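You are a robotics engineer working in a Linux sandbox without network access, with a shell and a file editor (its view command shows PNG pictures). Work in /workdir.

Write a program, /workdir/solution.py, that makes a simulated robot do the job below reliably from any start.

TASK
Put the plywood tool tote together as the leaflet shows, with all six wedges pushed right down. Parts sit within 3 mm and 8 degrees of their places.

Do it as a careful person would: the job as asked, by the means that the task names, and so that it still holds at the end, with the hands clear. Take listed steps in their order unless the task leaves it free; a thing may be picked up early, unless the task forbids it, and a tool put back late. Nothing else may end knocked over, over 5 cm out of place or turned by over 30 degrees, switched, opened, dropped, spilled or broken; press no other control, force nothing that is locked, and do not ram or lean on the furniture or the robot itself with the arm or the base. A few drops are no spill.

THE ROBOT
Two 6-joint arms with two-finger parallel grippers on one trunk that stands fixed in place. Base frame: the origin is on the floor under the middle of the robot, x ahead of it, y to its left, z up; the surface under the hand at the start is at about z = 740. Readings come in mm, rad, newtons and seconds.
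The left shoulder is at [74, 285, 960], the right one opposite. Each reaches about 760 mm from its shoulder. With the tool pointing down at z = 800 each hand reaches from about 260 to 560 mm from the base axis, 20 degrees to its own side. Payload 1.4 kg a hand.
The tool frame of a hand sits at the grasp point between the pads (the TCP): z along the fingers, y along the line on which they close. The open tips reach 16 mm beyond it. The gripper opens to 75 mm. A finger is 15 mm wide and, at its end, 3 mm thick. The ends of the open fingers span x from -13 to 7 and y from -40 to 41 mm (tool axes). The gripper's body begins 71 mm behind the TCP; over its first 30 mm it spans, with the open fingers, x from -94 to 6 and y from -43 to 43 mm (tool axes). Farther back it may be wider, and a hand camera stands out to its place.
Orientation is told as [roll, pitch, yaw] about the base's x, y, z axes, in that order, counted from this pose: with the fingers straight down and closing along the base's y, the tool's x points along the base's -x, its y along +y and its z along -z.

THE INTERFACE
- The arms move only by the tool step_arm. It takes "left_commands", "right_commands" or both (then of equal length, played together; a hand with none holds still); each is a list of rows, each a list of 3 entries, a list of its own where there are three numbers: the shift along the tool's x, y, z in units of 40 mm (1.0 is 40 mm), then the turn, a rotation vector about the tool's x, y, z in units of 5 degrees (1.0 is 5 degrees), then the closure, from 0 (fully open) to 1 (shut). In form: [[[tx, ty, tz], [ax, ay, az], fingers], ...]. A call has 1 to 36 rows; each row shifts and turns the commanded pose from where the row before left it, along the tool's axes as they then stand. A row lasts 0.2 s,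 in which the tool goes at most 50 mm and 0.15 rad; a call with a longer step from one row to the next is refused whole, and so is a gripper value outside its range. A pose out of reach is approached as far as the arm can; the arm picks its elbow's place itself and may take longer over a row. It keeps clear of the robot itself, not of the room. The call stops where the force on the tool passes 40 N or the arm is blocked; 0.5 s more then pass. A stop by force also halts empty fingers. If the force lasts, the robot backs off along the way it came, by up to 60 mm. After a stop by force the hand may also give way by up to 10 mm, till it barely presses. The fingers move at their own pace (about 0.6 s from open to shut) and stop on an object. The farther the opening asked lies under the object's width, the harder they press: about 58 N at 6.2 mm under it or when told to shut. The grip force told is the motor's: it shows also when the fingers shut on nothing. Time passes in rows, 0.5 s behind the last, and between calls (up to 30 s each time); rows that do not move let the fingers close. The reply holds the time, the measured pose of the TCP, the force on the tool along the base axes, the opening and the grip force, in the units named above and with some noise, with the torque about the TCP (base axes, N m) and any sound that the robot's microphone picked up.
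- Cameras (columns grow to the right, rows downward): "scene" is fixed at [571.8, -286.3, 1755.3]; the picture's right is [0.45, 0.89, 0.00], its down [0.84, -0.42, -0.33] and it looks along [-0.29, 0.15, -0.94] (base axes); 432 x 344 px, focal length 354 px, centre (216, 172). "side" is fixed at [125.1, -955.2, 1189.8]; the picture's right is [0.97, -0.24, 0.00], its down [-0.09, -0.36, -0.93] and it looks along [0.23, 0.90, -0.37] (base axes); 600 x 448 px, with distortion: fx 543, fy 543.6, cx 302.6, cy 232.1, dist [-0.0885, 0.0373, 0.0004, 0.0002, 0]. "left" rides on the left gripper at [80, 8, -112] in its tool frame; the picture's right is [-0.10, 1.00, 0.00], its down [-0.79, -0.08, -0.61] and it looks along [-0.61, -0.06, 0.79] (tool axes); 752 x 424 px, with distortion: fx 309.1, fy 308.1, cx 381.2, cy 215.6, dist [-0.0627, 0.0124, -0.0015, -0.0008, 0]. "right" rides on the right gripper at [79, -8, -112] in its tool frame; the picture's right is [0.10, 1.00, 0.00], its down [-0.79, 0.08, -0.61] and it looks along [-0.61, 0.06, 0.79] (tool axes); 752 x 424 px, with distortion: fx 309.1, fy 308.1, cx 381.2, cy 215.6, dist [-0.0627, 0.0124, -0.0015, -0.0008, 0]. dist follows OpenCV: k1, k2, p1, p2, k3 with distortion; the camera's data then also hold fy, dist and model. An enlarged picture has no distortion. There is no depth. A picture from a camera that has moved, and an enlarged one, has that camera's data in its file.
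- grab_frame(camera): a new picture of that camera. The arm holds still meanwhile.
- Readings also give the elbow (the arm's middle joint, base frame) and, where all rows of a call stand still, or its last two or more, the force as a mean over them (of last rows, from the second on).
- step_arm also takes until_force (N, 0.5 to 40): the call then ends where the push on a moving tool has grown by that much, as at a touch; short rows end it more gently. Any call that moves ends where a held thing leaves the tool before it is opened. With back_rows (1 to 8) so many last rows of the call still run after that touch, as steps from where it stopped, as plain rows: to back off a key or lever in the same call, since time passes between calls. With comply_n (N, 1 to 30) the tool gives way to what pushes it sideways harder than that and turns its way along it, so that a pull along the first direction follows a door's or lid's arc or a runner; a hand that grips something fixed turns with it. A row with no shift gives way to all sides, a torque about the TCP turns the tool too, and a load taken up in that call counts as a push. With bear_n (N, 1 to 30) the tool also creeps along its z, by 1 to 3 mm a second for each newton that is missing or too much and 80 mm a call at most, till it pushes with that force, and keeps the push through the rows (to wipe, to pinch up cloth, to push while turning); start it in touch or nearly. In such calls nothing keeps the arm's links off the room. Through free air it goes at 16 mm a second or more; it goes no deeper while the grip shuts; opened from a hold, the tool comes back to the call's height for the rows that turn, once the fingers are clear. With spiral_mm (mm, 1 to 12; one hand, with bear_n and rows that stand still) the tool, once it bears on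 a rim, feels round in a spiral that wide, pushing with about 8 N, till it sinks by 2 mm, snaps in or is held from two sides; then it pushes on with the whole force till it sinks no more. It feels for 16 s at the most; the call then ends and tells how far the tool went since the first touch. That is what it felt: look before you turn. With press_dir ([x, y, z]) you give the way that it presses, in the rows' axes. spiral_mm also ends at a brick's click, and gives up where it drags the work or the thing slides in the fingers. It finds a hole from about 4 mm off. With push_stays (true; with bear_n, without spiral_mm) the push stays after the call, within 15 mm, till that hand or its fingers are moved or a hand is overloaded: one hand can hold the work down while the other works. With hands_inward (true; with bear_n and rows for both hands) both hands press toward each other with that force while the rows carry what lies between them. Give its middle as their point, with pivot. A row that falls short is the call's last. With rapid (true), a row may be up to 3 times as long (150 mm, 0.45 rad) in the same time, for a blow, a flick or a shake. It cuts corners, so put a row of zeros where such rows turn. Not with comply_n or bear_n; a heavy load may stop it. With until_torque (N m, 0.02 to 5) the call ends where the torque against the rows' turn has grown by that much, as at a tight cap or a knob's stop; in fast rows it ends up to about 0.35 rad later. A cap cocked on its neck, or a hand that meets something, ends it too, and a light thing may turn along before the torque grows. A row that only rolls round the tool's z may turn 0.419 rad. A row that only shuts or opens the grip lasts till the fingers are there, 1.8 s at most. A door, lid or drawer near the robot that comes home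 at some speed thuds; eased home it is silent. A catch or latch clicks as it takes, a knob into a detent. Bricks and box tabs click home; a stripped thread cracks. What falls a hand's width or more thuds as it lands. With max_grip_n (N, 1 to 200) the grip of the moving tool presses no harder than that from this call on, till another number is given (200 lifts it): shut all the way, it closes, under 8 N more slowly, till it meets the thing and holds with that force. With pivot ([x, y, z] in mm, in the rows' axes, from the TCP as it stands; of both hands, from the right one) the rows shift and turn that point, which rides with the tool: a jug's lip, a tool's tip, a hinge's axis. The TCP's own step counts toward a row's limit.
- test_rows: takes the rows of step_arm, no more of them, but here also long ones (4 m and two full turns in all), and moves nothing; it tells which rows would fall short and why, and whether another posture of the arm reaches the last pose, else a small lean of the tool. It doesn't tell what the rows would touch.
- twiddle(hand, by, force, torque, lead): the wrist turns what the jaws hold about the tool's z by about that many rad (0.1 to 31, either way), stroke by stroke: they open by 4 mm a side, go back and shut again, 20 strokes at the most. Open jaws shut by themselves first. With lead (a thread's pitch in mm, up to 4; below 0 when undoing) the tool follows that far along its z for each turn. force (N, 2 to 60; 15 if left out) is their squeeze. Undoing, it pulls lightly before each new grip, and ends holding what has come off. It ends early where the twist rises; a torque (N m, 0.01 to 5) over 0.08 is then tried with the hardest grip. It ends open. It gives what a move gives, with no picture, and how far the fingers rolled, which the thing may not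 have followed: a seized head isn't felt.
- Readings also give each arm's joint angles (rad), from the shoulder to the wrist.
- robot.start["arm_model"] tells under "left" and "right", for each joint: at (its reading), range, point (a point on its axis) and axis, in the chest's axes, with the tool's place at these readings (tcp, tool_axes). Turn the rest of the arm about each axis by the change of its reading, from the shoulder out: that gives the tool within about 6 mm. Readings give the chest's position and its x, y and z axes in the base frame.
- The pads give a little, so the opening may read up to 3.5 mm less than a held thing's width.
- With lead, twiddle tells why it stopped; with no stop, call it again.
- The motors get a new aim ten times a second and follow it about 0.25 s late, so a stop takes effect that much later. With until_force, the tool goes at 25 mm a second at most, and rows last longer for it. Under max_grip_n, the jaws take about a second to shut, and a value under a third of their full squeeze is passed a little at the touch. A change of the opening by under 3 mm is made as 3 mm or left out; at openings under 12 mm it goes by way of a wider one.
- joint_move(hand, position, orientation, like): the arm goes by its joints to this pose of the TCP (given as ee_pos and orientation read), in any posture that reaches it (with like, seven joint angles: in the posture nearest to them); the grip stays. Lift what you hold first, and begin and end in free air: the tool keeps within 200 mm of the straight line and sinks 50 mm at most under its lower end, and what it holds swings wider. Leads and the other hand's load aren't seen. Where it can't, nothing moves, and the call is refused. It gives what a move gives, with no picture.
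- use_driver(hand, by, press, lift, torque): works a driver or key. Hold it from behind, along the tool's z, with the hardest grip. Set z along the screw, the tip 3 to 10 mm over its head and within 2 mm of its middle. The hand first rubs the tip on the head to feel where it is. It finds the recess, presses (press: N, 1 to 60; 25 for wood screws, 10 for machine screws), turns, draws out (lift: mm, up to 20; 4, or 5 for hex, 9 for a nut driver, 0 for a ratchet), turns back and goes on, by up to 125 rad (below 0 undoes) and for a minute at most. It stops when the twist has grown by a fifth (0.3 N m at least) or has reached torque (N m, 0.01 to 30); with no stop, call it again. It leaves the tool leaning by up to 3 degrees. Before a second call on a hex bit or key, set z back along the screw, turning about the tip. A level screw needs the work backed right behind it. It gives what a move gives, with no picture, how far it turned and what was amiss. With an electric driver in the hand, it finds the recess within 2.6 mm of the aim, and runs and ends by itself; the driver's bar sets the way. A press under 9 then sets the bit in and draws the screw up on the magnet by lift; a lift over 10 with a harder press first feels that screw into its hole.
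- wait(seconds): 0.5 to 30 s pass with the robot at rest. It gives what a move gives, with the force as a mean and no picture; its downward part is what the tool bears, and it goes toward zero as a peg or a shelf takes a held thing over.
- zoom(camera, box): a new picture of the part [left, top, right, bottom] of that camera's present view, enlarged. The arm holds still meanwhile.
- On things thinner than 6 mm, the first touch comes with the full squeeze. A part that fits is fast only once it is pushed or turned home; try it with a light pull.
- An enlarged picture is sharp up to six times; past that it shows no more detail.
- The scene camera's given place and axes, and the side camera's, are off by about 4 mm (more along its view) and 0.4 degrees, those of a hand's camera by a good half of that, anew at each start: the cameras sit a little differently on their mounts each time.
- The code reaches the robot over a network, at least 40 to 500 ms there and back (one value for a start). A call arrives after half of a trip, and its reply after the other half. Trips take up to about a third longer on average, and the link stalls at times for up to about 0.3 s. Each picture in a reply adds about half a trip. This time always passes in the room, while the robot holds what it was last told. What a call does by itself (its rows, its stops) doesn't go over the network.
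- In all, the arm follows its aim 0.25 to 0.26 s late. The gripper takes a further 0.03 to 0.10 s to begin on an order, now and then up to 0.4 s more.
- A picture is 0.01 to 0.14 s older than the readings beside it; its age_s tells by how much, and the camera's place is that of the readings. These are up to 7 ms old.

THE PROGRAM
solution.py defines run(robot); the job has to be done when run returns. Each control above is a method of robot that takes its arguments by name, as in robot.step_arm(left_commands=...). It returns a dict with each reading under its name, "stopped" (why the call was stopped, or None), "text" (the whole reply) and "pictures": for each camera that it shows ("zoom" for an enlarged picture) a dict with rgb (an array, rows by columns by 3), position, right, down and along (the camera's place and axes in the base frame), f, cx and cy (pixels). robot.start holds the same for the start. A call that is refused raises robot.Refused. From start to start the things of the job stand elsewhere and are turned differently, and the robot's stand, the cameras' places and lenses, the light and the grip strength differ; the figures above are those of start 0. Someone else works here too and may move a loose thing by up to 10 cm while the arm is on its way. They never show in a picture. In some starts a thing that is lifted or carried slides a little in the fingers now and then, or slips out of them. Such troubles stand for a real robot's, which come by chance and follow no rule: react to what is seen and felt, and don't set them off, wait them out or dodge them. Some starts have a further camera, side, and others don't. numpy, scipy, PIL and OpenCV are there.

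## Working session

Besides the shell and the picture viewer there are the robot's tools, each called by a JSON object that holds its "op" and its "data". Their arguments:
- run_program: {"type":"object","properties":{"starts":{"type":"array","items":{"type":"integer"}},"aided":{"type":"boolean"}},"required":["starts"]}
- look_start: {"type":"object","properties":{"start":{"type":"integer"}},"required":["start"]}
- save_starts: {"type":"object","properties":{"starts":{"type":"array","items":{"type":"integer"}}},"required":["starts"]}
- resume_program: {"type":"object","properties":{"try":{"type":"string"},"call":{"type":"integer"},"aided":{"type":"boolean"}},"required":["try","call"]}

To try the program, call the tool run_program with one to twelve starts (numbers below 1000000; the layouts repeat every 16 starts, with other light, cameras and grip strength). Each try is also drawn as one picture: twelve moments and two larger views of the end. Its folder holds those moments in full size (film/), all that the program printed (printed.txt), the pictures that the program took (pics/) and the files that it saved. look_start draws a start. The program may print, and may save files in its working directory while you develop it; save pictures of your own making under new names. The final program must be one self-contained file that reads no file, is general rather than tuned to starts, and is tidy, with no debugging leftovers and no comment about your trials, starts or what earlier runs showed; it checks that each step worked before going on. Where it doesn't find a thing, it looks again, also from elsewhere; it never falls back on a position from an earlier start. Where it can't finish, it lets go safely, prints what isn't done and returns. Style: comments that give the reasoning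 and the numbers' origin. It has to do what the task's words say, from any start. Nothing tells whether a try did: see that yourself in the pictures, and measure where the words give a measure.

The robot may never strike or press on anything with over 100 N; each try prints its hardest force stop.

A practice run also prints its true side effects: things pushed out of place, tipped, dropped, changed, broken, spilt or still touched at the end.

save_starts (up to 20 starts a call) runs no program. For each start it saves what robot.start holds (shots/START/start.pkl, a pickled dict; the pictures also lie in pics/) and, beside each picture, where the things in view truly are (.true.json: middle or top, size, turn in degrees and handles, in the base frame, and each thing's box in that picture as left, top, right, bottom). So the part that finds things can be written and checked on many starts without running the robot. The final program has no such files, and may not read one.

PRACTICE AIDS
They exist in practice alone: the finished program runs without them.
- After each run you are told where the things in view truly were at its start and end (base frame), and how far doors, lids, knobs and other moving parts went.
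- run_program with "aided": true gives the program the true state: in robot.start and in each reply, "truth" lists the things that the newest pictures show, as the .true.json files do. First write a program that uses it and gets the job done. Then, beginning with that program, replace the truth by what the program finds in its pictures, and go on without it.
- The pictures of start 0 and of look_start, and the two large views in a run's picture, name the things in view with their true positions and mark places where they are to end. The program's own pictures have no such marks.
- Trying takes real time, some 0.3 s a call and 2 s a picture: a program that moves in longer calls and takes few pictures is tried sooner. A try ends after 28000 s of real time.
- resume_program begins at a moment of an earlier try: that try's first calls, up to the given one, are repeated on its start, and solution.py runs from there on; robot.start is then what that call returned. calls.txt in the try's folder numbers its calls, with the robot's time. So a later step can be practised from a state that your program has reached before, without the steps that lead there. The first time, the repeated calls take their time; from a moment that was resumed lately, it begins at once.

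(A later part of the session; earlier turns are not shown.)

{"op": "run_program", "data": {"starts": [300,301,302,303,304,305,306,307,308,309,310,311]}}

```text
start 300: the program ran to its end; ended at 1524 s after 931 calls; force stops 0; side effects: none; picture: runs/047_start300/film.png
truly, at the start (base frame, mm): tote floor middle [351.0, -62.0, 758.0], turned -94.0 degrees; handle bar middle [505.0, -84.0, 767.0], turned -84.0 degrees; tote end middle [327.0, 280.0, 824.0], turned 20.0 degrees; tote side middle [346.0, 228.0, 776.0], turned 20.0 degrees; tote divider middle [365.0, 177.0, 776.0], turned 20.0 degrees; tote end middle [332.0, -496.0, 824.0], turned -22.0 degrees; tote side middle [353.0, -445.0, 776.0], turned -22.0 degrees; tote divider middle [373.0, -394.0, 776.0], turned -22.0 degrees; wedge middle [210.0, 12.0, 763.0], turned 60.0 degrees; wedge middle [209.0, -87.0, 770.0], turned -87.0 degrees; wedge middle [211.0, -133.0, 770.0], turned -87.0 degrees; wedge middle [213.0, -179.0, 770.0], turned -87.0 degrees; wedge middle [252.0, -159.0, 763.0], turned 9.0 degrees; wedge middle [218.0, -271.0, 770.0], turned -87.0 degrees; wedge block middle [212.0, -156.0, 754.0], turned -87.0 degrees; right panel holder middle [353.0, -445.0, 752.0], turned -112.0 degrees
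truly, at the end (base frame, mm): tote floor middle [375.0, -62.0, 758.0], turned -89.0 degrees; handle bar middle [376.0, -62.0, 866.0], turned -89.0 degrees; tote end middle [373.0, 42.0, 815.0], turned 1.0 degrees; tote side middle [319.0, -63.0, 803.0], turned -89.0 degrees; tote divider middle [374.0, -28.0, 803.0], turned 1.0 degrees; tote end middle [377.0, -167.0, 815.0], turned 1.0 degrees; tote side middle [430.0, -61.0, 803.0], turned 91.0 degrees; tote divider middle [375.0, -96.0, 803.0], turned 1.0 degrees; wedge middle [348.0, -179.0, 778.0], turned 91.0 degrees; wedge middle [407.0, -178.0, 778.0], turned -89.0 degrees; wedge middle [403.0, 55.0, 778.0], turned 91.0 degrees; wedge middle [343.0, 54.0, 778.0], turned 91.0 degrees; wedge middle [373.0, 54.0, 876.0], turned 91.0 degrees; wedge middle [378.0, -178.0, 876.0], turned 91.0 degrees
The tote is together and all six wedges are down.

start 301: the program ran to its end; ended at 998 s after 749 calls; force stops 0; side effects: none; picture: runs/047_start301/film.png
truly, at the start (base frame, mm): tote floor middle [489.0, -23.0, 758.0], turned 83.0 degrees; handle bar middle [642.0, -146.0, 767.0], turned -68.0 degrees; tote end middle [482.0, 288.0, 824.0], turned -1.0 degrees; tote side middle [481.0, 233.0, 776.0], turned -1.0 degrees; tote divider middle [479.0, 178.0, 776.0], turned -1.0 degrees; tote end middle [499.0, -529.0, 824.0], turned 12.0 degrees; tote side middle [488.0, -475.0, 776.0], turned 12.0 degrees; tote divider middle [476.0, -422.0, 776.0], turned 12.0 degrees; wedge middle [370.0, -5.0, 770.0], turned -90.0 degrees; wedge middle [370.0, -51.0, 770.0], turned -90.0 degrees; wedge middle [370.0, -97.0, 770.0], turned -90.0 degrees; wedge middle [370.0, -143.0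, 770.0], turned -90.0 degrees; wedge middle [307.0, -164.0, 746.0], turned 27.0 degrees; wedge middle [370.0, -235.0, 770.0], turned -90.0 degrees; wedge block middle [370.0, -120.0, 754.0], turned -90.0 degrees; right panel holder middle [488.0, -475.0, 752.0], turned -78.0 degrees
truly, at the end (base frame, mm): tote floor middle [484.0, -46.0, 758.0], turned 90.0 degrees; handle bar middle [483.0, -47.0, 866.0], turned -90.0 degrees; tote end middle [483.0, 59.0, 815.0], turned 0.0 degrees; tote side middle [428.0, -46.0, 803.0], turned -90.0 degrees; tote divider middle [483.0, -12.0, 803.0], turned 0.0 degrees; tote end middle [483.0, -151.0, 815.0], turned 0.0 degrees; tote side middle [539.0, -46.0, 803.0], turned 90.0 degrees; tote divider middle [483.0, -80.0, 803.0], turned 0.0 degrees; wedge middle [513.0, 71.0, 778.0], turned 90.0 degrees; wedge middle [454.0, 71.0, 778.0], turned -90.0 degrees; wedge middle [483.0, 70.0, 876.0], turned -90.0 degrees; wedge middle [453.0, -162.0, 778.0], turned -90.0 degrees; wedge middle [513.0, -162.0, 778.0], turned 90.0 degrees; wedge middle [484.0, -163.0, 876.0], turned -90.0 degrees
The tote is together and all six wedges are down.

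start 302: the program ran to its end; ended at 1271 s after 792 calls; force stops 0; side effects: none; picture: runs/047_start302/film.png
truly, at the start (base frame, mm): tote floor middle [526.0, 107.0, 758.0], turned 79.0 degrees; handle bar middle [654.0, 63.0, 767.0], turned -88.0 degrees; tote end middle [534.0, 439.0, 824.0], turned -7.0 degrees; tote side middle [526.0, 385.0, 776.0], turned -7.0 degrees; tote divider middle [519.0, 330.0, 776.0], turned -7.0 degrees; tote end middle [476.0, -356.0, 824.0], turned -9.0 degrees; tote side middle [485.0, -301.0, 776.0], turned -9.0 degrees; tote divider middle [493.0, -247.0, 776.0], turned -9.0 degrees; wedge middle [376.0, 181.0, 763.0], turned -106.0 degrees; wedge middle [368.0, 98.0, 770.0], turned -94.0 degrees; wedge middle [365.0, 52.0, 770.0], turned -94.0 degrees; wedge middle [414.0, 20.0, 748.0], turned 77.0 degrees; wedge middle [359.0, -40.0, 770.0], turned -94.0 degrees; wedge middle [356.0, -86.0, 770.0], turned -94.0 degrees; wedge block middle [364.0, 29.0, 754.0], turned -94.0 degrees; right panel holder middle [485.0, -301.0, 752.0], turned -99.0 degrees
truly, at the end (base frame, mm): tote floor middle [478.0, 26.0, 758.0], turned 88.0 degrees; handle bar middle [477.0, 25.0, 866.0], turned -92.0 degrees; tote end middle [480.0, 131.0, 815.0], turned -2.0 degrees; tote side middle [533.0, 24.0, 803.0], turned -92.0 degrees; tote divider middle [478.0, 60.0, 803.0], turned -2.0 degrees; tote end middle [474.0, -79.0, 815.0], turned -2.0 degrees; tote side middle [422.0, 27.0, 803.0], turned 88.0 degrees; tote divider middle [476.0, -8.0, 803.0], turned -2.0 degrees; wedge middle [511.0, 141.0, 778.0], turned -92.0 degrees; wedge middle [452.0, 143.0, 778.0], turned 88.0 degrees; wedge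 middle [481.0, 142.0, 876.0], turned -92.0 degrees; wedge middle [474.0, -90.0, 876.0], turned 88.0 degrees; wedge middle [445.0, -89.0, 778.0], turned -92.0 degrees; wedge middle [504.0, -91.0, 778.0], turned -92.0 degrees
The tote is together and all six wedges are down.

start 303: the program ran to its end; ended at 1317 s after 844 calls; force stops 0; side effects: none; picture: runs/047_start303/film.png
truly, at the start (base frame, mm): tote floor middle [448.0, -10.0, 758.0], turned -89.0 degrees; handle bar middle [607.0, 32.0, 767.0], turned -93.0 degrees; tote end middle [442.0, 402.0, 824.0], turned 9.0 degrees; tote side middle [450.0, 348.0, 776.0], turned 9.0 degrees; tote divider middle [459.0, 294.0, 776.0], turned 9.0 degrees; tote end middle [419.0, -345.0, 824.0], turned -13.0 degrees; tote side middle [431.0, -292.0, 776.0], turned -13.0 degrees; tote divider middle [444.0, -238.0, 776.0], turned -13.0 degrees; wedge middle [275.0, 140.0, 748.0], turned 123.0 degrees; wedge middle [320.0, 99.0, 770.0], turned -90.0 degrees; wedge middle [320.0, 53.0, 770.0], turned -90.0 degrees; wedge middle [320.0, 7.0, 770.0], turned -90.0 degrees; wedge middle [369.0, -42.0, 746.0], turned -122.0 degrees; wedge middle [292.0, -138.0, 763.0], turned -119.0 degrees; wedge block middle [320.0, 30.0, 754.0], turned -90.0 degrees; right panel holder middle [431.0, -292.0, 752.0], turned -103.0 degrees
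truly, at the end (base frame, mm): tote floor middle [477.0, -5.0, 758.0], turned -87.0 degrees; handle bar middle [477.0, -5.0, 866.0], turned -87.0 degrees; tote end middle [471.0, 100.0, 815.0], turned 3.0 degrees; tote side middle [532.0, -2.0, 803.0], turned -87.0 degrees; tote divider middle [475.0, 29.0, 803.0], turned 3.0 degrees; tote end middle [482.0, -110.0, 815.0], turned 3.0 degrees; tote side middle [421.0, -8.0, 803.0], turned 93.0 degrees; tote divider middle [478.0, -39.0, 803.0], turned 3.0 degrees; wedge middle [501.0, 113.0, 778.0], turned 92.0 degrees; wedge middle [441.0, 110.0, 778.0], turned 93.0 degrees; wedge middle [470.0, 111.0, 876.0], turned -87.0 degrees; wedge middle [483.0, -121.0, 876.0], turned -89.0 degrees; wedge middle [453.0, -123.0, 778.0], turned 93.0 degrees
The tote is together and all six wedges are down.

start 304: the program ran to its end; ended at 1724 s after 1106 calls; force stops 0; side effects: none; picture: runs/047_start304/film.png
truly, at the start (base frame, mm): tote floor middle [372.0, -170.0, 758.0], turned -85.0 degrees; handle bar middle [495.0, -148.0, 767.0], turned -97.0 degrees; tote end middle [362.0, 258.0, 824.0], turned -12.0 degrees; tote side middle [350.0, 205.0, 776.0], turned -12.0 degrees; tote divider middle [338.0, 151.0, 776.0], turned -12.0 degrees; tote end middle [379.0, -508.0, 824.0], turned -9.0 degrees; tote side middle [388.0, -454.0, 776.0], turned -9.0 degrees; tote divider middle [396.0, -399.0, 776.0], turned -9.0 degrees; wedge middle [187.0, 28.0, 763.0], turned -118.0 degrees; wedge middle [252.0, -7.0, 763.0], turned -114.0 degrees; wedge middle [188.0, -106.0, 763.0], turned 28.0 degrees; wedge middle [220.0, -143.0, 770.0], turned -90.0 degrees; wedge middle [276.0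, -215.0, 746.0], turned -10.0 degrees; wedge middle [220.0, -235.0, 770.0], turned -90.0 degrees; wedge block middle [220.0, -120.0, 754.0], turned -90.0 degrees; right panel holder middle [388.0, -454.0, 752.0], turned -99.0 degrees
truly, at the end (base frame, mm): tote floor middle [367.0, -88.0, 758.0], turned -90.0 degrees; handle bar middle [366.0, -87.0, 866.0], turned -90.0 degrees; tote end middle [366.0, 18.0, 815.0], turned 0.0 degrees; tote side middle [311.0, -88.0, 803.0], turned -90.0 degrees; tote divider middle [366.0, -53.0, 803.0], turned 0.0 degrees; tote end middle [367.0, -192.0, 815.0], turned 0.0 degrees; tote side middle [422.0, -87.0, 803.0], turned 90.0 degrees; tote divider middle [366.0, -121.0, 803.0], turned 0.0 degrees; wedge middle [336.0, 29.0, 778.0], turned 90.0 degrees; wedge middle [398.0, -204.0, 778.0], turned -90.0 degrees; wedge middle [337.0, -204.0, 778.0], turned 90.0 degrees; wedge middle [367.0, -203.0, 876.0], turned -90.0 degrees; wedge middle [397.0, 29.0, 778.0], turned 90.0 degrees; wedge middle [366.0, 29.0, 876.0], turned 89.0 degrees
Hitch: stopped in row 12 (right hand): the held thing left the tool; the commanded pose is now the measured one.
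Hitch: stopped in row 6 (right hand): the held thing left the tool; the commanded pose is now the measured one.
The tote is together and all six wedges are down.

start 305: the program ran to its end; ended at 1315 s after 780 calls; force stops 0; side effects: none; picture: runs/047_start305/film.png
truly, at the start (base frame, mm): tote floor middle [406.0, -15.0, 758.0], turned -97.0 degrees; handle bar middle [543.0, -81.0, 767.0], turned -87.0 degrees; tote end middle [425.0, 348.0, 824.0], turned -10.0 degrees; tote side middle [415.0, 294.0, 776.0], turned -10.0 degrees; tote divider middle [405.0, 240.0, 776.0], turned -10.0 degrees; tote end middle [392.0, -425.0, 824.0], turned -21.0 degrees; tote side middle [411.0, -374.0, 776.0], turned -21.0 degrees; tote divider middle [430.0, -322.0, 776.0], turned -21.0 degrees; wedge middle [239.0, 108.0, 763.0], turned 28.0 degrees; wedge middle [303.0, 80.0, 763.0], turned -132.0 degrees; wedge middle [315.0, 33.0, 748.0], turned 126.0 degrees; wedge middle [270.0, -43.0, 770.0], turned -90.0 degrees; wedge middle [270.0, -89.0, 770.0], turned -90.0 degrees; wedge middle [238.0, -121.0, 763.0], turned -159.0 degrees; wedge block middle [270.0, -20.0, 754.0], turned -90.0 degrees; left panel holder middle [415.0, 294.0, 752.0], turned -100.0 degrees
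truly, at the end (base frame, mm): tote floor middle [395.0, -13.0, 758.0], turned -89.0 degrees; handle bar middle [394.0, -13.0, 866.0], turned -89.0 degrees; tote end middle [393.0, 92.0, 815.0], turned 1.0 degrees; tote side middle [450.0, -12.0, 803.0], turned -89.0 degrees; tote divider middle [393.0, 22.0, 803.0], turned 1.0 degrees; tote end middle [396.0, -117.0, 815.0], turned 1.0 degrees; tote side middle [339.0, -14.0, 803.0], turned 91.0 degrees; tote divider middle [394.0, -47.0, 803.0], turned 1.0 degrees; wedge middle [395.0, -129.0, 876.0], turned 91.0 degrees; wedge middle [422.0, 104.0, 778.0], turned 91.0 degrees; wedge middle [426.0, -129.0, 778.0], turned -89.0 degrees; wedge middle [393.0, 103.0, 876.0], turned -89.0 degrees; wedge middle [366.0, -129.0, 778.0], turned 91.0 degrees; wedge middle [363.0, 103.0, 778.0], turned 91.0 degrees
The tote is together and all six wedges are down.

start 306: the program ran to its end; ended at 1119 s after 788 calls; force stops 0; side effects: none; picture: runs/047_start306/film.png
truly, at the start (base frame, mm): tote floor middle [516.0, 42.0, 758.0], turned -99.0 degrees; handle bar middle [644.0, 66.0, 767.0], turned -91.0 degrees; tote end middle [517.0, 422.0, 824.0], turned 1.0 degrees; tote side middle [518.0, 367.0, 776.0], turned 1.0 degrees; tote divider middle [520.0, 312.0, 776.0], turned 1.0 degrees; tote end middle [514.0, -370.0, 824.0], turned -1.0 degrees; tote side middle [515.0, -315.0, 776.0], turned -1.0 degrees; tote divider middle [515.0, -260.0, 776.0], turned -1.0 degrees; wedge middle [370.0, 145.0, 770.0], turned -90.0 degrees; wedge middle [336.0, 127.0, 763.0], turned 123.0 degrees; wedge middle [370.0, 53.0, 770.0], turned -90.0 degrees; wedge middle [370.0, 7.0, 770.0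], turned -90.0 degrees; wedge middle [404.0, -19.0, 763.0], turned -177.0 degrees; wedge middle [403.0, -108.0, 763.0], turned -58.0 degrees; wedge block middle [370.0, 30.0, 754.0], turned -90.0 degrees; right panel holder middle [515.0, -315.0, 752.0], turned -91.0 degrees
truly, at the end (base frame, mm): tote floor middle [479.0, 23.0, 758.0], turned -88.0 degrees; handle bar middle [479.0, 24.0, 866.0], turned -88.0 degrees; tote end middle [476.0, 128.0, 815.0], turned 2.0 degrees; tote side middle [535.0, 25.0, 803.0], turned -88.0 degrees; tote divider middle [478.0, 57.0, 803.0], turned 2.0 degrees; tote end middle [483.0, -81.0, 815.0], turned 2.0 degrees; tote side middle [424.0, 22.0, 803.0], turned 92.0 degrees; tote divider middle [480.0, -11.0, 803.0], turned 2.0 degrees; wedge middle [445.0, 138.0, 778.0], turned -88.0 degrees; wedge middle [505.0, 140.0, 778.0], turned 92.0 degrees; wedge middle [475.0, 140.0, 876.0], turned -88.0 degrees; wedge middle [484.0, -92.0, 876.0], turned -88.0 degrees; wedge middle [454.0, -94.0, 778.0], turned -88.0 degrees; wedge middle [513.0, -92.0, 778.0], turned 92.0 degrees
The tote is together and all six wedges are down.

start 307: the program ran to its end; ended at 1323 s after 813 calls; force stops 0; side effects: none; picture: runs/047_start307/film.png
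truly, at the start (base frame, mm): tote floor middle [363.0, 34.0, 758.0], turned 77.0 degrees; handle bar middle [505.0, 60.0, 767.0], turned -88.0 degrees; tote end middle [359.0, 442.0, 824.0], turned 4.0 degrees; tote side middle [362.0, 387.0, 776.0], turned 4.0 degrees; tote divider middle [366.0, 333.0, 776.0], turned 4.0 degrees; tote end middle [332.0, -348.0, 824.0], turned 6.0 degrees; tote side middle [326.0, -293.0, 776.0], turned 6.0 degrees; tote divider middle [320.0, -238.0, 776.0], turned 6.0 degrees; wedge middle [193.0, 167.0, 763.0], turned -171.0 degrees; wedge middle [191.0, 75.0, 763.0], turned -98.0 degrees; wedge middle [224.0, 119.0, 770.0], turned -89.0 degrees; wedge middle [225.0, 73.0, 770.0], turned -89.0 degrees; wedge middle [225.0, 27.0, 770.0], turned -89.0 degrees; wedge middle [225.0, -19.0, 770.0], turned -89.0 degrees; wedge block middle [224.0, 96.0, 754.0], turned -89.0 degrees; left panel holder middle [362.0, 387.0, 752.0], turned -86.0 degrees
truly, at the end (base frame, mm): tote floor middle [378.0, 4.0, 758.0], turned 90.0 degrees; handle bar middle [377.0, 3.0, 866.0], turned -90.0 degrees; tote end middle [377.0, 109.0, 815.0], turned 0.0 degrees; tote side middle [432.0, 4.0, 803.0], turned -90.0 degrees; tote divider middle [377.0, 38.0, 803.0], turned 0.0 degrees; tote end middle [377.0, -101.0, 815.0], turned 0.0 degrees; tote side middle [321.0, 4.0, 803.0], turned 90.0 degrees; tote divider middle [376.0, -30.0, 803.0], turned 0.0 degrees; wedge middle [407.0, 120.0, 778.0], turned -90.0 degrees; wedge middle [348.0, 121.0, 778.0], turned 90.0 degrees; wedge middle [377.0, -113.0, 876.0], turned -90.0 degrees; wedge middle [407.0, -112.0, 778.0], turned -90.0 degrees; wedge middle [377.0, 119.0, 876.0], turned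 -90.0 degrees; wedge middle [348.0, -112.0, 778.0], turned -90.0 degrees
The tote is together and all six wedges are down.

start 308: the program ran to its end; ended at 1352 s after 826 calls; force stops 0; side effects: none; picture: runs/047_start308/film.png
truly, at the start (base frame, mm): tote floor middle [551.0, 43.0, 758.0], turned -85.0 degrees; handle bar middle [688.0, -6.0, 767.0], turned -88.0 degrees; tote end middle [537.0, 384.0, 824.0], turned 0.0 degrees; tote side middle [537.0, 329.0, 776.0], turned 0.0 degrees; tote divider middle [537.0, 274.0, 776.0], turned 0.0 degrees; tote end middle [571.0, -401.0, 824.0], turned 12.0 degrees; tote side middle [560.0, -348.0, 776.0], turned 12.0 degrees; tote divider middle [549.0, -294.0, 776.0], turned 12.0 degrees; wedge middle [451.0, 124.0, 763.0], turned 41.0 degrees; wedge middle [448.0, 28.0, 763.0], turned 16.0 degrees; wedge middle [450.0, -19.0, 763.0], turned -17.0 degrees; wedge middle [418.0, -16.0, 770.0], turned -89.0 degrees; wedge middle [454.0, -90.0, 763.0], turned -28.0 degrees; wedge middle [419.0, -108.0, 770.0], turned -89.0 degrees; wedge block middle [418.0, 7.0, 754.0], turned -89.0 degrees; left panel holder middle [537.0, 329.0, 752.0], turned -90.0 degrees
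truly, at the end (base frame, mm): tote floor middle [534.0, -4.0, 758.0], turned -88.0 degrees; handle bar middle [535.0, -6.0, 866.0], turned -88.0 degrees; tote end middle [530.0, 100.0, 815.0], turned 2.0 degrees; tote side middle [479.0, -7.0, 803.0], turned -88.0 degrees; tote divider middle [532.0, 29.0, 803.0], turned 2.0 degrees; tote end middle [539.0, -110.0, 815.0], turned 2.0 degrees; tote side middle [590.0, -2.0, 803.0], turned 92.0 degrees; tote divider middle [535.0, -39.0, 803.0], turned 2.0 degrees; wedge middle [500.0, 110.0, 778.0], turned 92.0 degrees; wedge middle [560.0, 113.0, 778.0], turned -88.0 degrees; wedge middle [530.0, 110.0, 876.0], turned -87.0 degrees; wedge middle [540.0, -122.0, 876.0], turned -88.0 degrees; wedge middle [569.0, -120.0, 778.0], turned -88.0 degrees; wedge middle [509.0, -122.0, 778.0], turned -88.0 degrees
Hitch: the bar drags the tote along.
The tote is together and all six wedges are down.

start 309: the program ran to its end; ended at 1180 s after 804 calls; force stops 0; side effects: none; picture: runs/047_start309/film.png
truly, at the start (base frame, mm): tote floor middle [390.0, 138.0, 758.0], turned -82.0 degrees; handle bar middle [548.0, 46.0, 767.0], turned -95.0 degrees; tote end middle [436.0, 467.0, 824.0], turned 6.0 degrees; tote side middle [442.0, 413.0, 776.0], turned 6.0 degrees; tote divider middle [447.0, 358.0, 776.0], turned 6.0 degrees; tote end middle [404.0, -301.0, 824.0], turned 17.0 degrees; tote side middle [388.0, -249.0, 776.0], turned 17.0 degrees; tote divider middle [371.0, -196.0, 776.0], turned 17.0 degrees; wedge middle [274.0, 218.0, 770.0], turned -94.0 degrees; wedge middle [271.0, 172.0, 770.0], turned -94.0 degrees; wedge middle [268.0, 126.0, 770.0], turned -94.0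 degrees; wedge middle [265.0, 80.0, 770.0], turned -94.0 degrees; wedge middle [262.0, 34.0, 770.0], turned -94.0 degrees; wedge middle [259.0, -12.0, 770.0], turned -94.0 degrees; wedge block middle [267.0, 103.0, 754.0], turned -94.0 degrees; left panel holder middle [442.0, 413.0, 752.0], turned -84.0 degrees
truly, at the end (base frame, mm): tote floor middle [396.0, 63.0, 758.0], turned -90.0 degrees; handle bar middle [395.0, 62.0, 866.0], turned -90.0 degrees; tote end middle [396.0, 168.0, 815.0], turned 0.0 degrees; tote side middle [451.0, 63.0, 803.0], turned -90.0 degrees; tote divider middle [395.0, 97.0, 803.0], turned 0.0 degrees; tote end middle [395.0, -42.0, 815.0], turned 0.0 degrees; tote side middle [340.0, 63.0, 803.0], turned 90.0 degrees; tote divider middle [395.0, 29.0, 803.0], turned 0.0 degrees; wedge middle [395.0, 178.0, 876.0], turned -90.0 degrees; wedge middle [366.0, 179.0, 778.0], turned -90.0 degrees; wedge middle [426.0, 179.0, 778.0], turned -90.0 degrees; wedge middle [366.0, -53.0, 778.0], turned -90.0 degrees; wedge middle [394.0, -54.0, 876.0], turned -90.0 degrees; wedge middle [426.0, -53.0, 778.0], turned 90.0 degrees
Hitch: the bar has slid, and the end covers its hole.
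The tote is together and all six wedges are down.

start 310: the program ran to its end; ended at 1117 s after 796 calls; force stops 0; side effects: none; picture: runs/047_start310/film.png
truly, at the start (base frame, mm): tote floor middle [415.0, -61.0, 758.0], turned 95.0 degrees; handle bar middle [566.0, -146.0, 767.0], turned -80.0 degrees; tote end middle [437.0, 260.0, 824.0], turned -4.0 degrees; tote side middle [433.0, 205.0, 776.0], turned -4.0 degrees; tote divider middle [429.0, 150.0, 776.0], turned -4.0 degrees; tote end middle [474.0, -494.0, 824.0], turned 3.0 degrees; tote side middle [471.0, -439.0, 776.0], turned 3.0 degrees; tote divider middle [468.0, -384.0, 776.0], turned 3.0 degrees; wedge middle [273.0, -4.0, 770.0], turned -89.0 degrees; wedge middle [274.0, -50.0, 770.0], turned -89.0 degrees; wedge middle [321.0, -73.0, 746.0], turned 47.0 degrees; wedge middle [275.0, -142.0, 770.0], turned -89.0 degrees; wedge middle [240.0, -257.0, 763.0], turned 0.0 degrees; wedge middle [277.0, -234.0, 770.0], turned -89.0 degrees; wedge block middle [275.0, -119.0, 754.0], turned -89.0 degrees; right panel holder middle [471.0, -439.0, 752.0], turned -87.0 degrees
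truly, at the end (base frame, mm): tote floor middle [412.0, -67.0, 758.0], turned 90.0 degrees; handle bar middle [411.0, -67.0, 866.0], turned -90.0 degrees; tote end middle [412.0, 38.0, 815.0], turned 0.0 degrees; tote side middle [356.0, -66.0, 803.0], turned -90.0 degrees; tote divider middle [411.0, -32.0, 803.0], turned 0.0 degrees; tote end middle [412.0, -172.0, 815.0], turned 0.0 degrees; tote side middle [467.0, -67.0, 803.0], turned 90.0 degrees; tote divider middle [411.0, -101.0, 803.0], turned 0.0 degrees; wedge middle [411.0, 49.0, 876.0], turned -90.0 degrees; wedge middle [411.0, -183.0, 876.0], turned -90.0 degrees; wedge middle [381.0, -183.0, 778.0], turned -90.0 degrees; wedge middle [441.0, -183.0, 778.0], turned -90.0 degrees; wedge middle [442.0, 49.0, 778.0], turned 90.0 degrees; wedge middle [383.0, 49.0, 778.0], turned -90.0 degrees
The tote is together and all six wedges are down.

start 311: the program ran to its end; ended at 894 s after 658 calls; force stops 0; side effects: none; picture: runs/047_start311/film.png
truly, at the start (base frame, mm): tote floor middle [515.0, 58.0, 758.0], turned 93.0 degrees; handle bar middle [665.0, 25.0, 767.0], turned -87.0 degrees; tote end middle [492.0, 437.0, 824.0], turned 13.0 degrees; tote side middle [504.0, 384.0, 776.0], turned 13.0 degrees; tote divider middle [517.0, 330.0, 776.0], turned 13.0 degrees; tote end middle [528.0, -356.0, 824.0], turned 21.0 degrees; tote side middle [508.0, -305.0, 776.0], turned 21.0 degrees; tote divider middle [488.0, -254.0, 776.0], turned 21.0 degrees; wedge middle [371.0, 150.0, 770.0], turned -83.0 degrees; wedge middle [377.0, 104.0, 770.0], turned -83.0 degrees; wedge middle [382.0, 59.0, 770.0], turned -83.0 degrees; wedge middle [388.0, 13.0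, 770.0], turned -83.0 degrees; wedge middle [393.0, -33.0, 770.0], turned -83.0 degrees; wedge middle [399.0, -78.0, 770.0], turned -83.0 degrees; wedge block middle [385.0, 36.0, 754.0], turned -83.0 degrees; left panel holder middle [504.0, 384.0, 752.0], turned -77.0 degrees
truly, at the end (base frame, mm): tote floor middle [511.0, 55.0, 758.0], turned 93.0 degrees; handle bar middle [510.0, 56.0, 866.0], turned -87.0 degrees; tote end middle [506.0, 160.0, 815.0], turned 3.0 degrees; tote side middle [455.0, 53.0, 803.0], turned -88.0 degrees; tote divider middle [508.0, 89.0, 803.0], turned 3.0 degrees; tote end middle [515.0, -50.0, 815.0], turned 3.0 degrees; tote side middle [566.0, 58.0, 803.0], turned 93.0 degrees; tote divider middle [512.0, 21.0, 803.0], turned 3.0 degrees; wedge middle [476.0, 170.0, 778.0], turned -87.0 degrees; wedge middle [536.0, 173.0, 778.0], turned 93.0 degrees; wedge middle [516.0, -60.0, 876.0], turned -87.0 degrees; wedge middle [504.0, 172.0, 876.0], turned -88.0 degrees; wedge middle [546.0, -60.0, 778.0], turned -87.0 degrees; wedge middle [486.0, -62.0, 778.0], turned -87.0 degrees
The tote is together and all six wedges are down.
```

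```bash
cd /workdir && python dev/chk.py <<'EOF'
300: tote floor middle [375.0, -62.0, 758.0], turned -89.0 degrees; handle bar middle [376.0, -62.0, 866.0], turned -89.0 degrees; tote end middle [373.0, 42.0, 815.0], turned 1.0 degrees; tote side middle [319.0, -63.0, 803.0], turned -89.0 degrees; tote divider middle [374.0, -28.0, 803.0], turned 1.0 degrees; tote end middle [377.0, -167.0, 815.0], turned 1.0 degrees; tote side middle [430.0, -61.0, 803.0], turned 91.0 degrees; tote divider middle [375.0, -96.0, 803.0], turned 1.0 degrees; wedge middle [348.0, -179.0, 778.0], turned 91.0 degrees; wedge middle [407.0, -178.0, 778.0], turned -89.0 degrees; wedge middle [403.0, 55.0, 778.0], turned 91.0 degrees; wedge middle [343.0, 54.0, 778.0], turned 91.0 degrees; wedge middle [373.0, 54.0, 876.0], turned 91.0 degrees; wedge middle [378.0, -178.0, 876.0], turned 91.0 degrees
301: tote floor middle [484.0, -46.0, 758.0], turned 90.0 degrees; handle bar middle [483.0, -47.0, 866.0], turned -90.0 degrees; tote end middle [483.0, 59.0, 815.0], turned 0.0 degrees; tote side middle [428.0, -46.0, 803.0], turned -90.0 degrees; tote divider middle [483.0, -12.0, 803.0], turned 0.0 degrees; tote end middle [483.0, -151.0, 815.0], turned 0.0 degrees; tote side middle [539.0, -46.0, 803.0], turned 90.0 degrees; tote divider middle [483.0, -80.0, 803.0], turned 0.0 degrees; wedge middle [513.0, 71.0, 778.0], turned 90.0 degrees; wedge middle [454.0, 71.0, 778.0], turned -90.0 degrees; wedge middle [483.0, 70.0, 876.0], turned -90.0 degrees; wedge middle [453.0, -162.0, 778.0], turned -90.0 degrees; wedge middle [513.0, -162.0, 778.0], turned 90.0 degrees; wedge middle [484.0, -163.0, 876.0], turned -90.0 degrees
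302: tote floor middle [478.0, 26.0, 758.0], turned 88.0 degrees; handle bar middle [477.0, 25.0, 866.0], turned -92.0 degrees; tote end middle [480.0, 131.0, 815.0], turned -2.0 degrees; tote side middle [533.0, 24.0, 803.0], turned -92.0 degrees; tote divider middle [478.0, 60.0, 803.0], turned -2.0 degrees; tote end middle [474.0, -79.0, 815.0], turned -2.0 degrees; tote side middle [422.0, 27.0, 803.0], turned 88.0 degrees; tote divider middle [476.0, -8.0, 803.0], turned -2.0 degrees; wedge middle [511.0, 141.0, 778.0], turned -92.0 degrees; wedge middle [452.0, 143.0, 778.0], turned 88.0 degrees; wedge middle [481.0, 142.0, 876.0], turned -92.0 degrees; wedge middle [474.0, -90.0, 876.0], turned 88.0 degrees; wedge middle [445.0, -89.0, 778.0], turned -92.0 degrees; wedge middle [504.0, -91.0, 778.0], turned -92.0 degrees
303: tote floor middle [477.0, -5.0, 758.0], turned -87.0 degrees; handle bar middle [477.0, -5.0, 866.0], turned -87.0 degrees; tote end middle [471.0, 100.0, 815.0], turned 3.0 degrees; tote side middle [532.0, -2.0, 803.0], turned -87.0 degrees; tote divider middle [475.0, 29.0, 803.0], turned 3.0 degrees; tote end middle [482.0, -110.0, 815.0], turned 3.0 degrees; tote side middle [421.0, -8.0, 803.0], turned 93.0 degrees; tote divider middle [478.0, -39.0, 803.0], turned 3.0 degrees; wedge middle [501.0, 113.0, 778.0], turned 92.0 degrees; wedge middle [441.0, 110.0, 778.0], turned 93.0 degrees; wedge middle [470.0, 111.0, 876.0], turned -87.0 degrees; wedge middle [483.0, -121.0, 876.0], turned -89.0 degrees; wedge middle [453.0, -123.0, 778.0], turned 93.0 degrees
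304: tote floor middle [367.0, -88.0, 758.0], turned -90.0 degrees; handle bar middle [366.0, -87.0, 866.0], turned -90.0 degrees; tote end middle [366.0, 18.0, 815.0], turned 0.0 degrees; tote side middle [311.0, -88.0, 803.0], turned -90.0 degrees; tote divider middle [366.0, -53.0, 803.0], turned 0.0 degrees; tote end middle [367.0, -192.0, 815.0], turned 0.0 degrees; tote side middle [422.0, -87.0, 803.0], turned 90.0 degrees; tote divider middle [366.0, -121.0, 803.0], turned 0.0 degrees; wedge middle [336.0, 29.0, 778.0], turned 90.0 degrees; wedge middle [398.0, -204.0, 778.0], turned -90.0 degrees; wedge middle [337.0, -204.0, 778.0], turned 90.0 degrees; wedge middle [367.0, -203.0, 876.0], turned -90.0 degrees; wedge middle [397.0, 29.0, 778.0], turned 90.0 degrees; wedge middle [366.0, 29.0, 876.0], turned 89.0 degrees
305: tote floor middle [395.0, -13.0, 758.0], turned -89.0 degrees; handle bar middle [394.0, -13.0, 866.0], turned -89.0 degrees; tote end middle [393.0, 92.0, 815.0], turned 1.0 degrees; tote side middle [450.0, -12.0, 803.0], turned -89.0 degrees; tote divider middle [393.0, 22.0, 803.0], turned 1.0 degrees; tote end middle [396.0, -117.0, 815.0], turned 1.0 degrees; tote side middle [339.0, -14.0, 803.0], turned 91.0 degrees; tote divider middle [394.0, -47.0, 803.0], turned 1.0 degrees; wedge middle [395.0, -129.0, 876.0], turned 91.0 degrees; wedge middle [422.0, 104.0, 778.0], turned 91.0 degrees; wedge middle [426.0, -129.0, 778.0], turned -89.0 degrees; wedge middle [393.0, 103.0, 876.0], turned -89.0 degrees; wedge middle [366.0, -129.0, 778.0], turned 91.0 degrees; wedge middle [363.0, 103.0, 778.0], turned 91.0 degrees
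306: tote floor middle [479.0, 23.0, 758.0], turned -88.0 degrees; handle bar middle [479.0, 24.0, 866.0], turned -88.0 degrees; tote end middle [476.0, 128.0, 815.0], turned 2.0 degrees; tote side middle [535.0, 25.0, 803.0], turned -88.0 degrees; tote divider middle [478.0, 57.0, 803.0], turned 2.0 degrees; tote end middle [483.0, -81.0, 815.0], turned 2.0 degrees; tote side middle [424.0, 22.0, 803.0], turned 92.0 degrees; tote divider middle [480.0, -11.0, 803.0], turned 2.0 degrees; wedge middle [445.0, 138.0, 778.0], turned -88.0 degrees; wedge middle [505.0, 140.0, 778.0], turned 92.0 degrees; wedge middle [475.0, 140.0, 876.0], turned -88.0 degrees; wedge middle [484.0, -92.0, 876.0], turned -88.0 degrees; wedge middle [454.0, -94.0, 778.0], turned -88.0 degrees; wedge middle [513.0, -92.0, 778.0], turned 92.0 degrees
307: tote floor middle [378.0, 4.0, 758.0], turned 90.0 degrees; handle bar middle [377.0, 3.0, 866.0], turned -90.0 degrees; tote end middle [377.0, 109.0, 815.0], turned 0.0 degrees; tote side middle [432.0, 4.0, 803.0], turned -90.0 degrees; tote divider middle [377.0, 38.0, 803.0], turned 0.0 degrees; tote end middle [377.0, -101.0, 815.0], turned 0.0 degrees; tote side middle [321.0, 4.0, 803.0], turned 90.0 degrees; tote divider middle [376.0, -30.0, 803.0], turned 0.0 degrees; wedge middle [407.0, 120.0, 778.0], turned -90.0 degrees; wedge middle [348.0, 121.0, 778.0], turned 90.0 degrees; wedge middle [377.0, -113.0, 876.0], turned -90.0 degrees; wedge middle [407.0, -112.0, 778.0], turned -90.0 degrees; wedge middle [377.0, 119.0, 876.0], turned -90.0 degrees; wedge middle [348.0, -112.0, 778.0], turned -90.0 degrees
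308: tote floor middle [534.0, -4.0, 758.0], turned -88.0 degrees; handle bar middle [535.0, -6.0, 866.0], turned -88.0 degrees; tote end middle [530.0, 100.0, 815.0], turned 2.0 degrees; tote side middle [479.0, -7.0, 803.0], turned -88.0 degrees; tote divider middle [532.0, 29.0, 803.0], turned 2.0 degrees; tote end middle [539.0, -110.0, 815.0], turned 2.0 degrees; tote side middle [590.0, -2.0, 803.0], turned 92.0 degrees; tote divider middle [535.0, -39.0, 803.0], turned 2.0 degrees; wedge middle [500.0, 110.0, 778.0], turned 92.0 degrees; wedge middle [560.0, 113.0, 778.0], turned -88.0 degrees; wedge middle [530.0, 110.0, 876.0], turned -87.0 degrees; wedge middle [540.0, -122.0, 876.0], turned -88.0 degrees; wedge middle [569.0, -120.0, 778.0], turned -88.0 degrees; wedge middle [509.0, -122.0, 778.0], turned -88.0 degrees
309: tote floor middle [396.0, 63.0, 758.0], turned -90.0 degrees; handle bar middle [395.0, 62.0, 866.0], turned -90.0 degrees; tote end middle [396.0, 168.0, 815.0], turned 0.0 degrees; tote side middle [451.0, 63.0, 803.0], turned -90.0 degrees; tote divider middle [395.0, 97.0, 803.0], turned 0.0 degrees; tote end middle [395.0, -42.0, 815.0], turned 0.0 degrees; tote side middle [340.0, 63.0, 803.0], turned 90.0 degrees; tote divider middle [395.0, 29.0, 803.0], turned 0.0 degrees; wedge middle [395.0, 178.0, 876.0], turned -90.0 degrees; wedge middle [366.0, 179.0, 778.0], turned -90.0 degrees; wedge middle [426.0, 179.0, 778.0], turned -90.0 degrees; wedge middle [366.0, -53.0, 778.0], turned -90.0 degrees; wedge middle [394.0, -54.0, 876.0], turned -90.0 degrees; wedge middle [426.0, -53.0, 778.0], turned 90.0 degrees
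310: tote floor middle [412.0, -67.0, 758.0], turned 90.0 degrees; handle bar middle [411.0, -67.0, 866.0], turned -90.0 degrees; tote end middle [412.0, 38.0, 815.0], turned 0.0 degrees; tote side middle [356.0, -66.0, 803.0], turned -90.0 degrees; tote divider middle [411.0, -32.0, 803.0], turned 0.0 degrees; tote end middle [412.0, -172.0, 815.0], turned 0.0 degrees; tote side middle [467.0, -67.0, 803.0], turned 90.0 degrees; tote divider middle [411.0, -101.0, 803.0], turned 0.0 degrees; wedge middle [411.0, 49.0, 876.0], turned -90.0 degrees; wedge middle [411.0, -183.0, 876.0], turned -90.0 degrees; wedge middle [381.0, -183.0, 778.0], turned -90.0 degrees; wedge middle [441.0, -183.0, 778.0], turned -90.0 degrees; wedge middle [442.0, 49.0, 778.0], turned 90.0 degrees; wedge middle [383.0, 49.0, 778.0], turned -90.0 degrees
311: tote floor middle [511.0, 55.0, 758.0], turned 93.0 degrees; handle bar middle [510.0, 56.0, 866.0], turned -87.0 degrees; tote end middle [506.0, 160.0, 815.0], turned 3.0 degrees; tote side middle [455.0, 53.0, 803.0], turned -88.0 degrees; tote divider middle [508.0, 89.0, 803.0], turned 3.0 degrees; tote end middle [515.0, -50.0, 815.0], turned 3.0 degrees; tote side middle [566.0, 58.0, 803.0], turned 93.0 degrees; tote divider middle [512.0, 21.0, 803.0], turned 3.0 degrees; wedge middle [476.0, 170.0, 778.0], turned -87.0 degrees; wedge middle [536.0, 173.0, 778.0], turned 93.0 degrees; wedge middle [516.0, -60.0, 876.0], turned -87.0 degrees; wedge middle [504.0, 172.0, 876.0], turned -88.0 degrees; wedge middle [546.0, -60.0, 778.0], turned -87.0 degrees; wedge middle [486.0, -62.0, 778.0], turned -87.0 degrees
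EOF
ls runs/047_start303/pics | tail -8; cat runs/047_start304/printed.txt; grep -n -i "left the tool" runs/047_start304/calls.txt | head
```

```text
300 seats filled 13 of 13; worst mm 1.0 (handle bar) worst deg 0.0 worst z 0.0
301 seats filled 13 of 13; worst mm 1.4 (handle bar) worst deg 0.0 worst z 0.0
302 seats filled 13 of 13; worst mm 1.4 (handle bar) worst deg 0.0 worst z 0.0
303 seats filled 12 of 13; worst mm 1.1 (tote divider) worst deg 2.0 worst z 0.0
304 seats filled 13 of 13; worst mm 1.8 (tote divider) worst deg 1.0 worst z 0.0
305 seats filled 13 of 13; worst mm 2.2 (tote divider) worst deg 0.0 worst z 0.0
306 seats filled 13 of 13; worst mm 1.2 (wedge) worst deg 0.0 worst z 0.0
307 seats filled 13 of 13; worst mm 2.0 (tote divider) worst deg 0.0 worst z 0.0
308 seats filled 13 of 13; worst mm 2.3 (wedge) worst deg 1.0 worst z 0.0
309 seats filled 13 of 13; worst mm 1.9 (wedge) worst deg 0.0 worst z 0.0
310 seats filled 13 of 13; worst mm 1.9 (tote divider) worst deg 0.0 worst z 0.0
311 seats filled 13 of 13; worst mm 1.6 (tote end) worst deg 1.0 worst z 0.0
894_zoom.json
894_zoom.png
895_zoom.json
895_zoom.png
898_left.json
898_left.png
900_right.json
900_right.png
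Hitch: stopped in row 12 (right hand): the held thing left the tool; the commanded pose is now the measured one.
Hitch: stopped in row 6 (right hand): the held thing left the tool; the commanded pose is now the measured one.
The tote is together and all six wedges are down.
```

View /workdir/runs/047_start303/film.png

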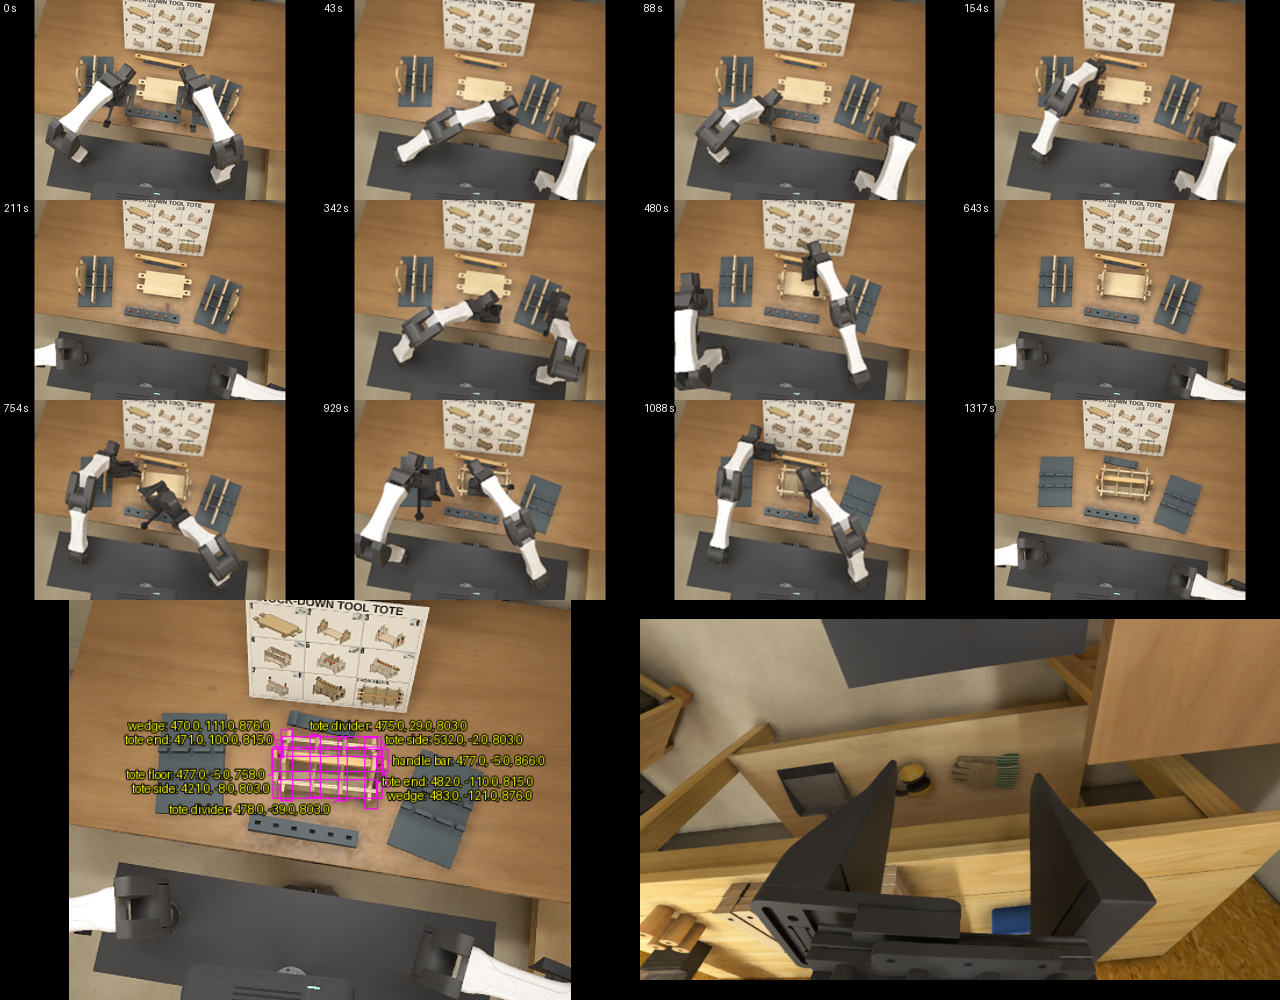

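View /workdir/runs/047_start303/pics/900_right.png

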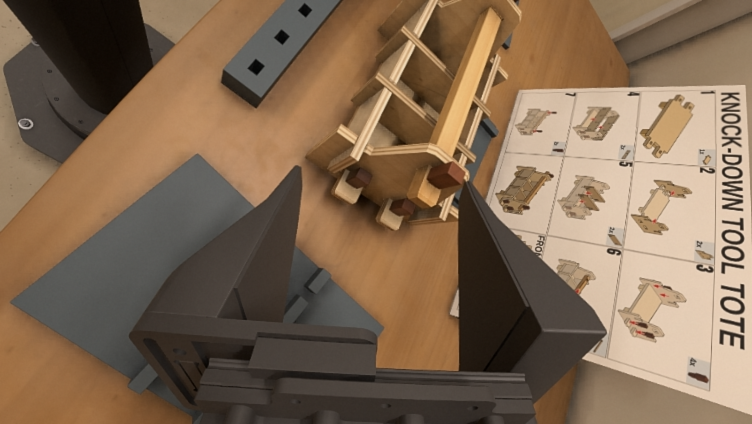

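View /workdir/runs/047_start304/film.png

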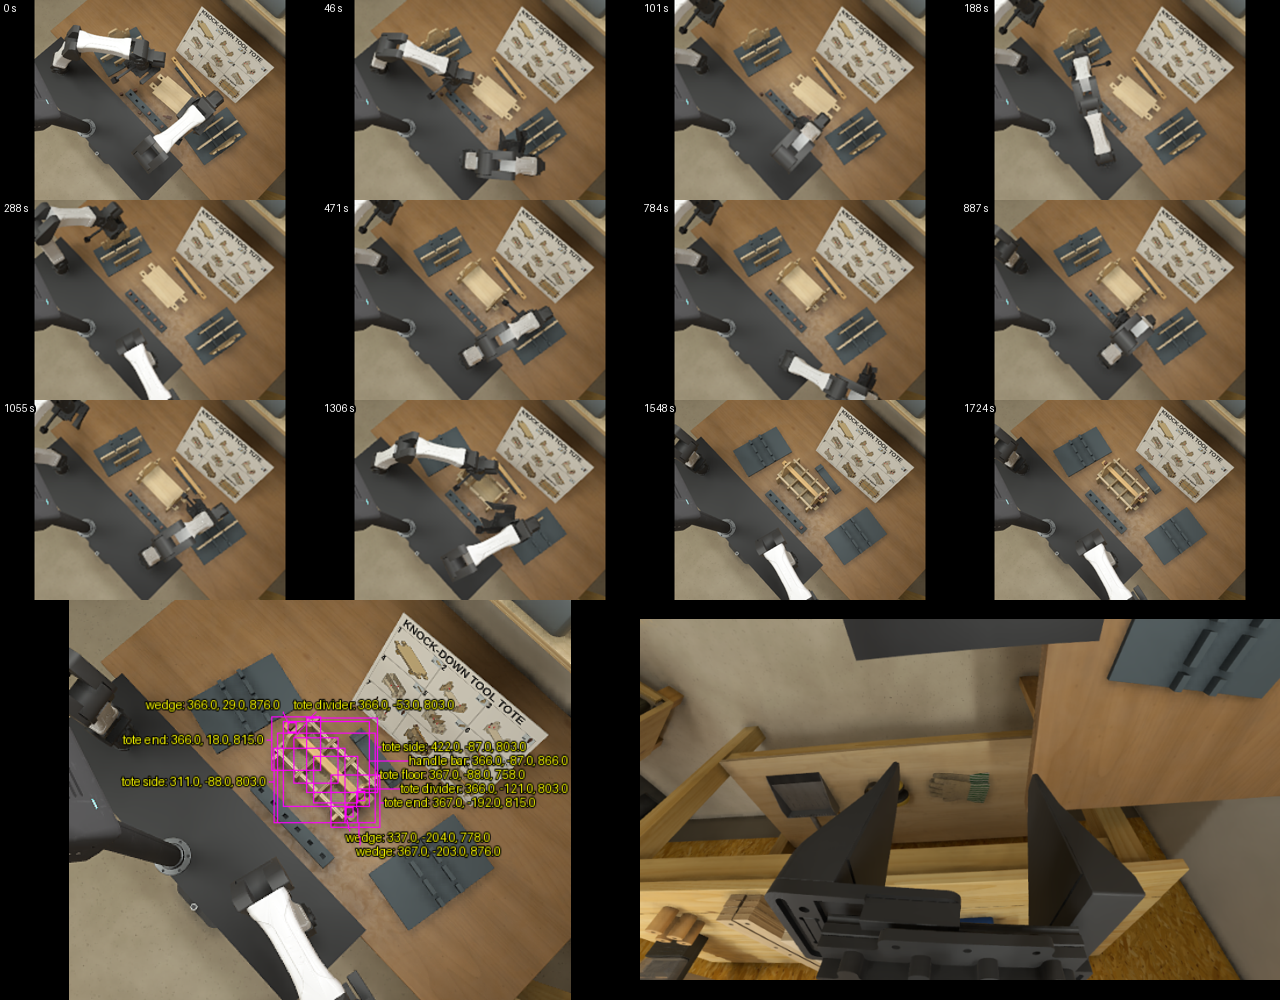

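```bash
cd /workdir/runs/047_start304 && grep -n -v "zoom$\|grab_frame$\|step_arm$" calls.txt | head -20; head -5 calls.txt; ls pics | wc -l
```

```text
474:474 790.4 s joint_move
980:980 1532.5 s joint_move
983:983 1540.1 s joint_move
1 4.8 s step_arm
2 8.7 s step_arm
3 8.8 s grab_frame
4 9.1 s zoom
5 9.3 s zoom
1082
```

```bash
cd /workdir/runs/047_start304 && sed -n '466,484p;972,992p' calls.txt | tr '\n' ';'; echo; ls pics/*.png | sed 's/pics\///' | sort -n | awk -F_ '$1>=490 && $1<=535' | tr '\n' ' '; ls pics/*.png | sed 's/pics\///' | sort -n | tail -130 | head -40 | tr '\n' ' '; cat pics/$(ls pics | sort -n | grep json | sed -n 200p) | head -c 600
```

```text
466 780.3 s step_arm;467 780.4 s zoom;468 782.9 s step_arm;469 783.0 s zoom;470 784.1 s step_arm;471 786.1 s step_arm;472 786.2 s zoom;473 789.5 s step_arm;474 790.4 s joint_move;475 791.4 s step_arm;476 794.8 s step_arm;477 798.2 s step_arm;478 798.3 s grab_frame;479 798.5 s zoom;480 798.8 s zoom;481 799.1 s zoom;482 799.3 s zoom;483 799.6 s zoom;484 799.8 s grab_frame;972 1523.7 s grab_frame;973 1523.9 s zoom;974 1526.2 s step_arm;975 1526.2 s zoom;976 1528.8 s step_arm;977 1528.9 s zoom;978 1530.0 s step_arm;979 1531.6 s step_arm;980 1532.5 s joint_move;981 1533.5 s step_arm;982 1539.3 s step_arm;983 1540.1 s joint_move;984 1541.0 s step_arm;985 1547.6 s step_arm;986 1547.7 s grab_frame;987 1547.9 s zoom;988 1548.3 s zoom;989 1548.7 s zoom;990 1549.1 s zoom;991 1549.3 s zoom;992 1549.6 s grab_frame;
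490_zoom.png 492_zoom.png 495_zoom.png 497_right.png 498_zoom.png 500_right.png 501_zoom.png 503_zoom.png 507_zoom.png 509_right.png 510_zoom.png 512_zoom.png 514_zoom.png 518_zoom.png 524_scene.png 525_zoom.png 526_zoom.png 527_zoom.png 528_zoom.png 529_zoom.png 530_scene.png 531_zoom.png 533_right.png 534_zoom.png 896_right.png 897_zoom.png 901_right.png 902_zoom.png 904_right.png 905_zoom.png 907_right.png 908_zoom.png 910_right.png 911_zoom.png 914_right.png 915_zoom.png 919_right.png 920_zoom.png 922_right.png 924_right.png 926_right.png 929_right.png 931_right.png 934_left.png 935_right.png 936_zoom.png 940_right.png 941_zoom.png 943_right.png 944_zoom.png 947_right.png 948_zoom.png 950_right.png 951_zoom.png 953_right.png 954_zoom.png 956_right.png 957_zoom.png 959_right.png 960_zoom.png 962_left.png 963_right.png 964_zoom.png 966_right.png {"position": [363.4, -193.1, 1114.9], "right": [-0.8487, -0.514, -0.1238], "down": [-0.5224, 0.779, 0.3469], "along": [-0.0819, 0.3591, -0.9297], "f": 309.1, "cx": 381.2, "cy": 215.6, "fy": 308.1, "dist": [-0.0627, 0.0124, -0.0015, -0.0008, 0], "model": "radial", "age_s": 0.031}
```

```bash
cd /workdir/runs/047_start304 && ls pics/*.png | sed 's/pics\///' | sort -n | awk -F_ '$1>=1030 && $1<=1085' | tr '\n' ' '
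```

```text
1030_zoom.png 1032_zoom.png 1035_zoom.png 1044_scene.png 1045_zoom.png 1046_zoom.png 1047_zoom.png 1048_zoom.png 1049_zoom.png 1050_scene.png 1052_right.png 1053_zoom.png 1056_right.png 1057_zoom.png 1059_zoom.png 1061_zoom.png 1064_zoom.png 1067_left.png 1068_right.png 1069_zoom.png 1070_zoom.png 1072_zoom.png 1073_zoom.png 1075_zoom.png 1076_zoom.png 1080_zoom.png 1081_zoom.png 1083_zoom.png 1084_zoom.png 
```

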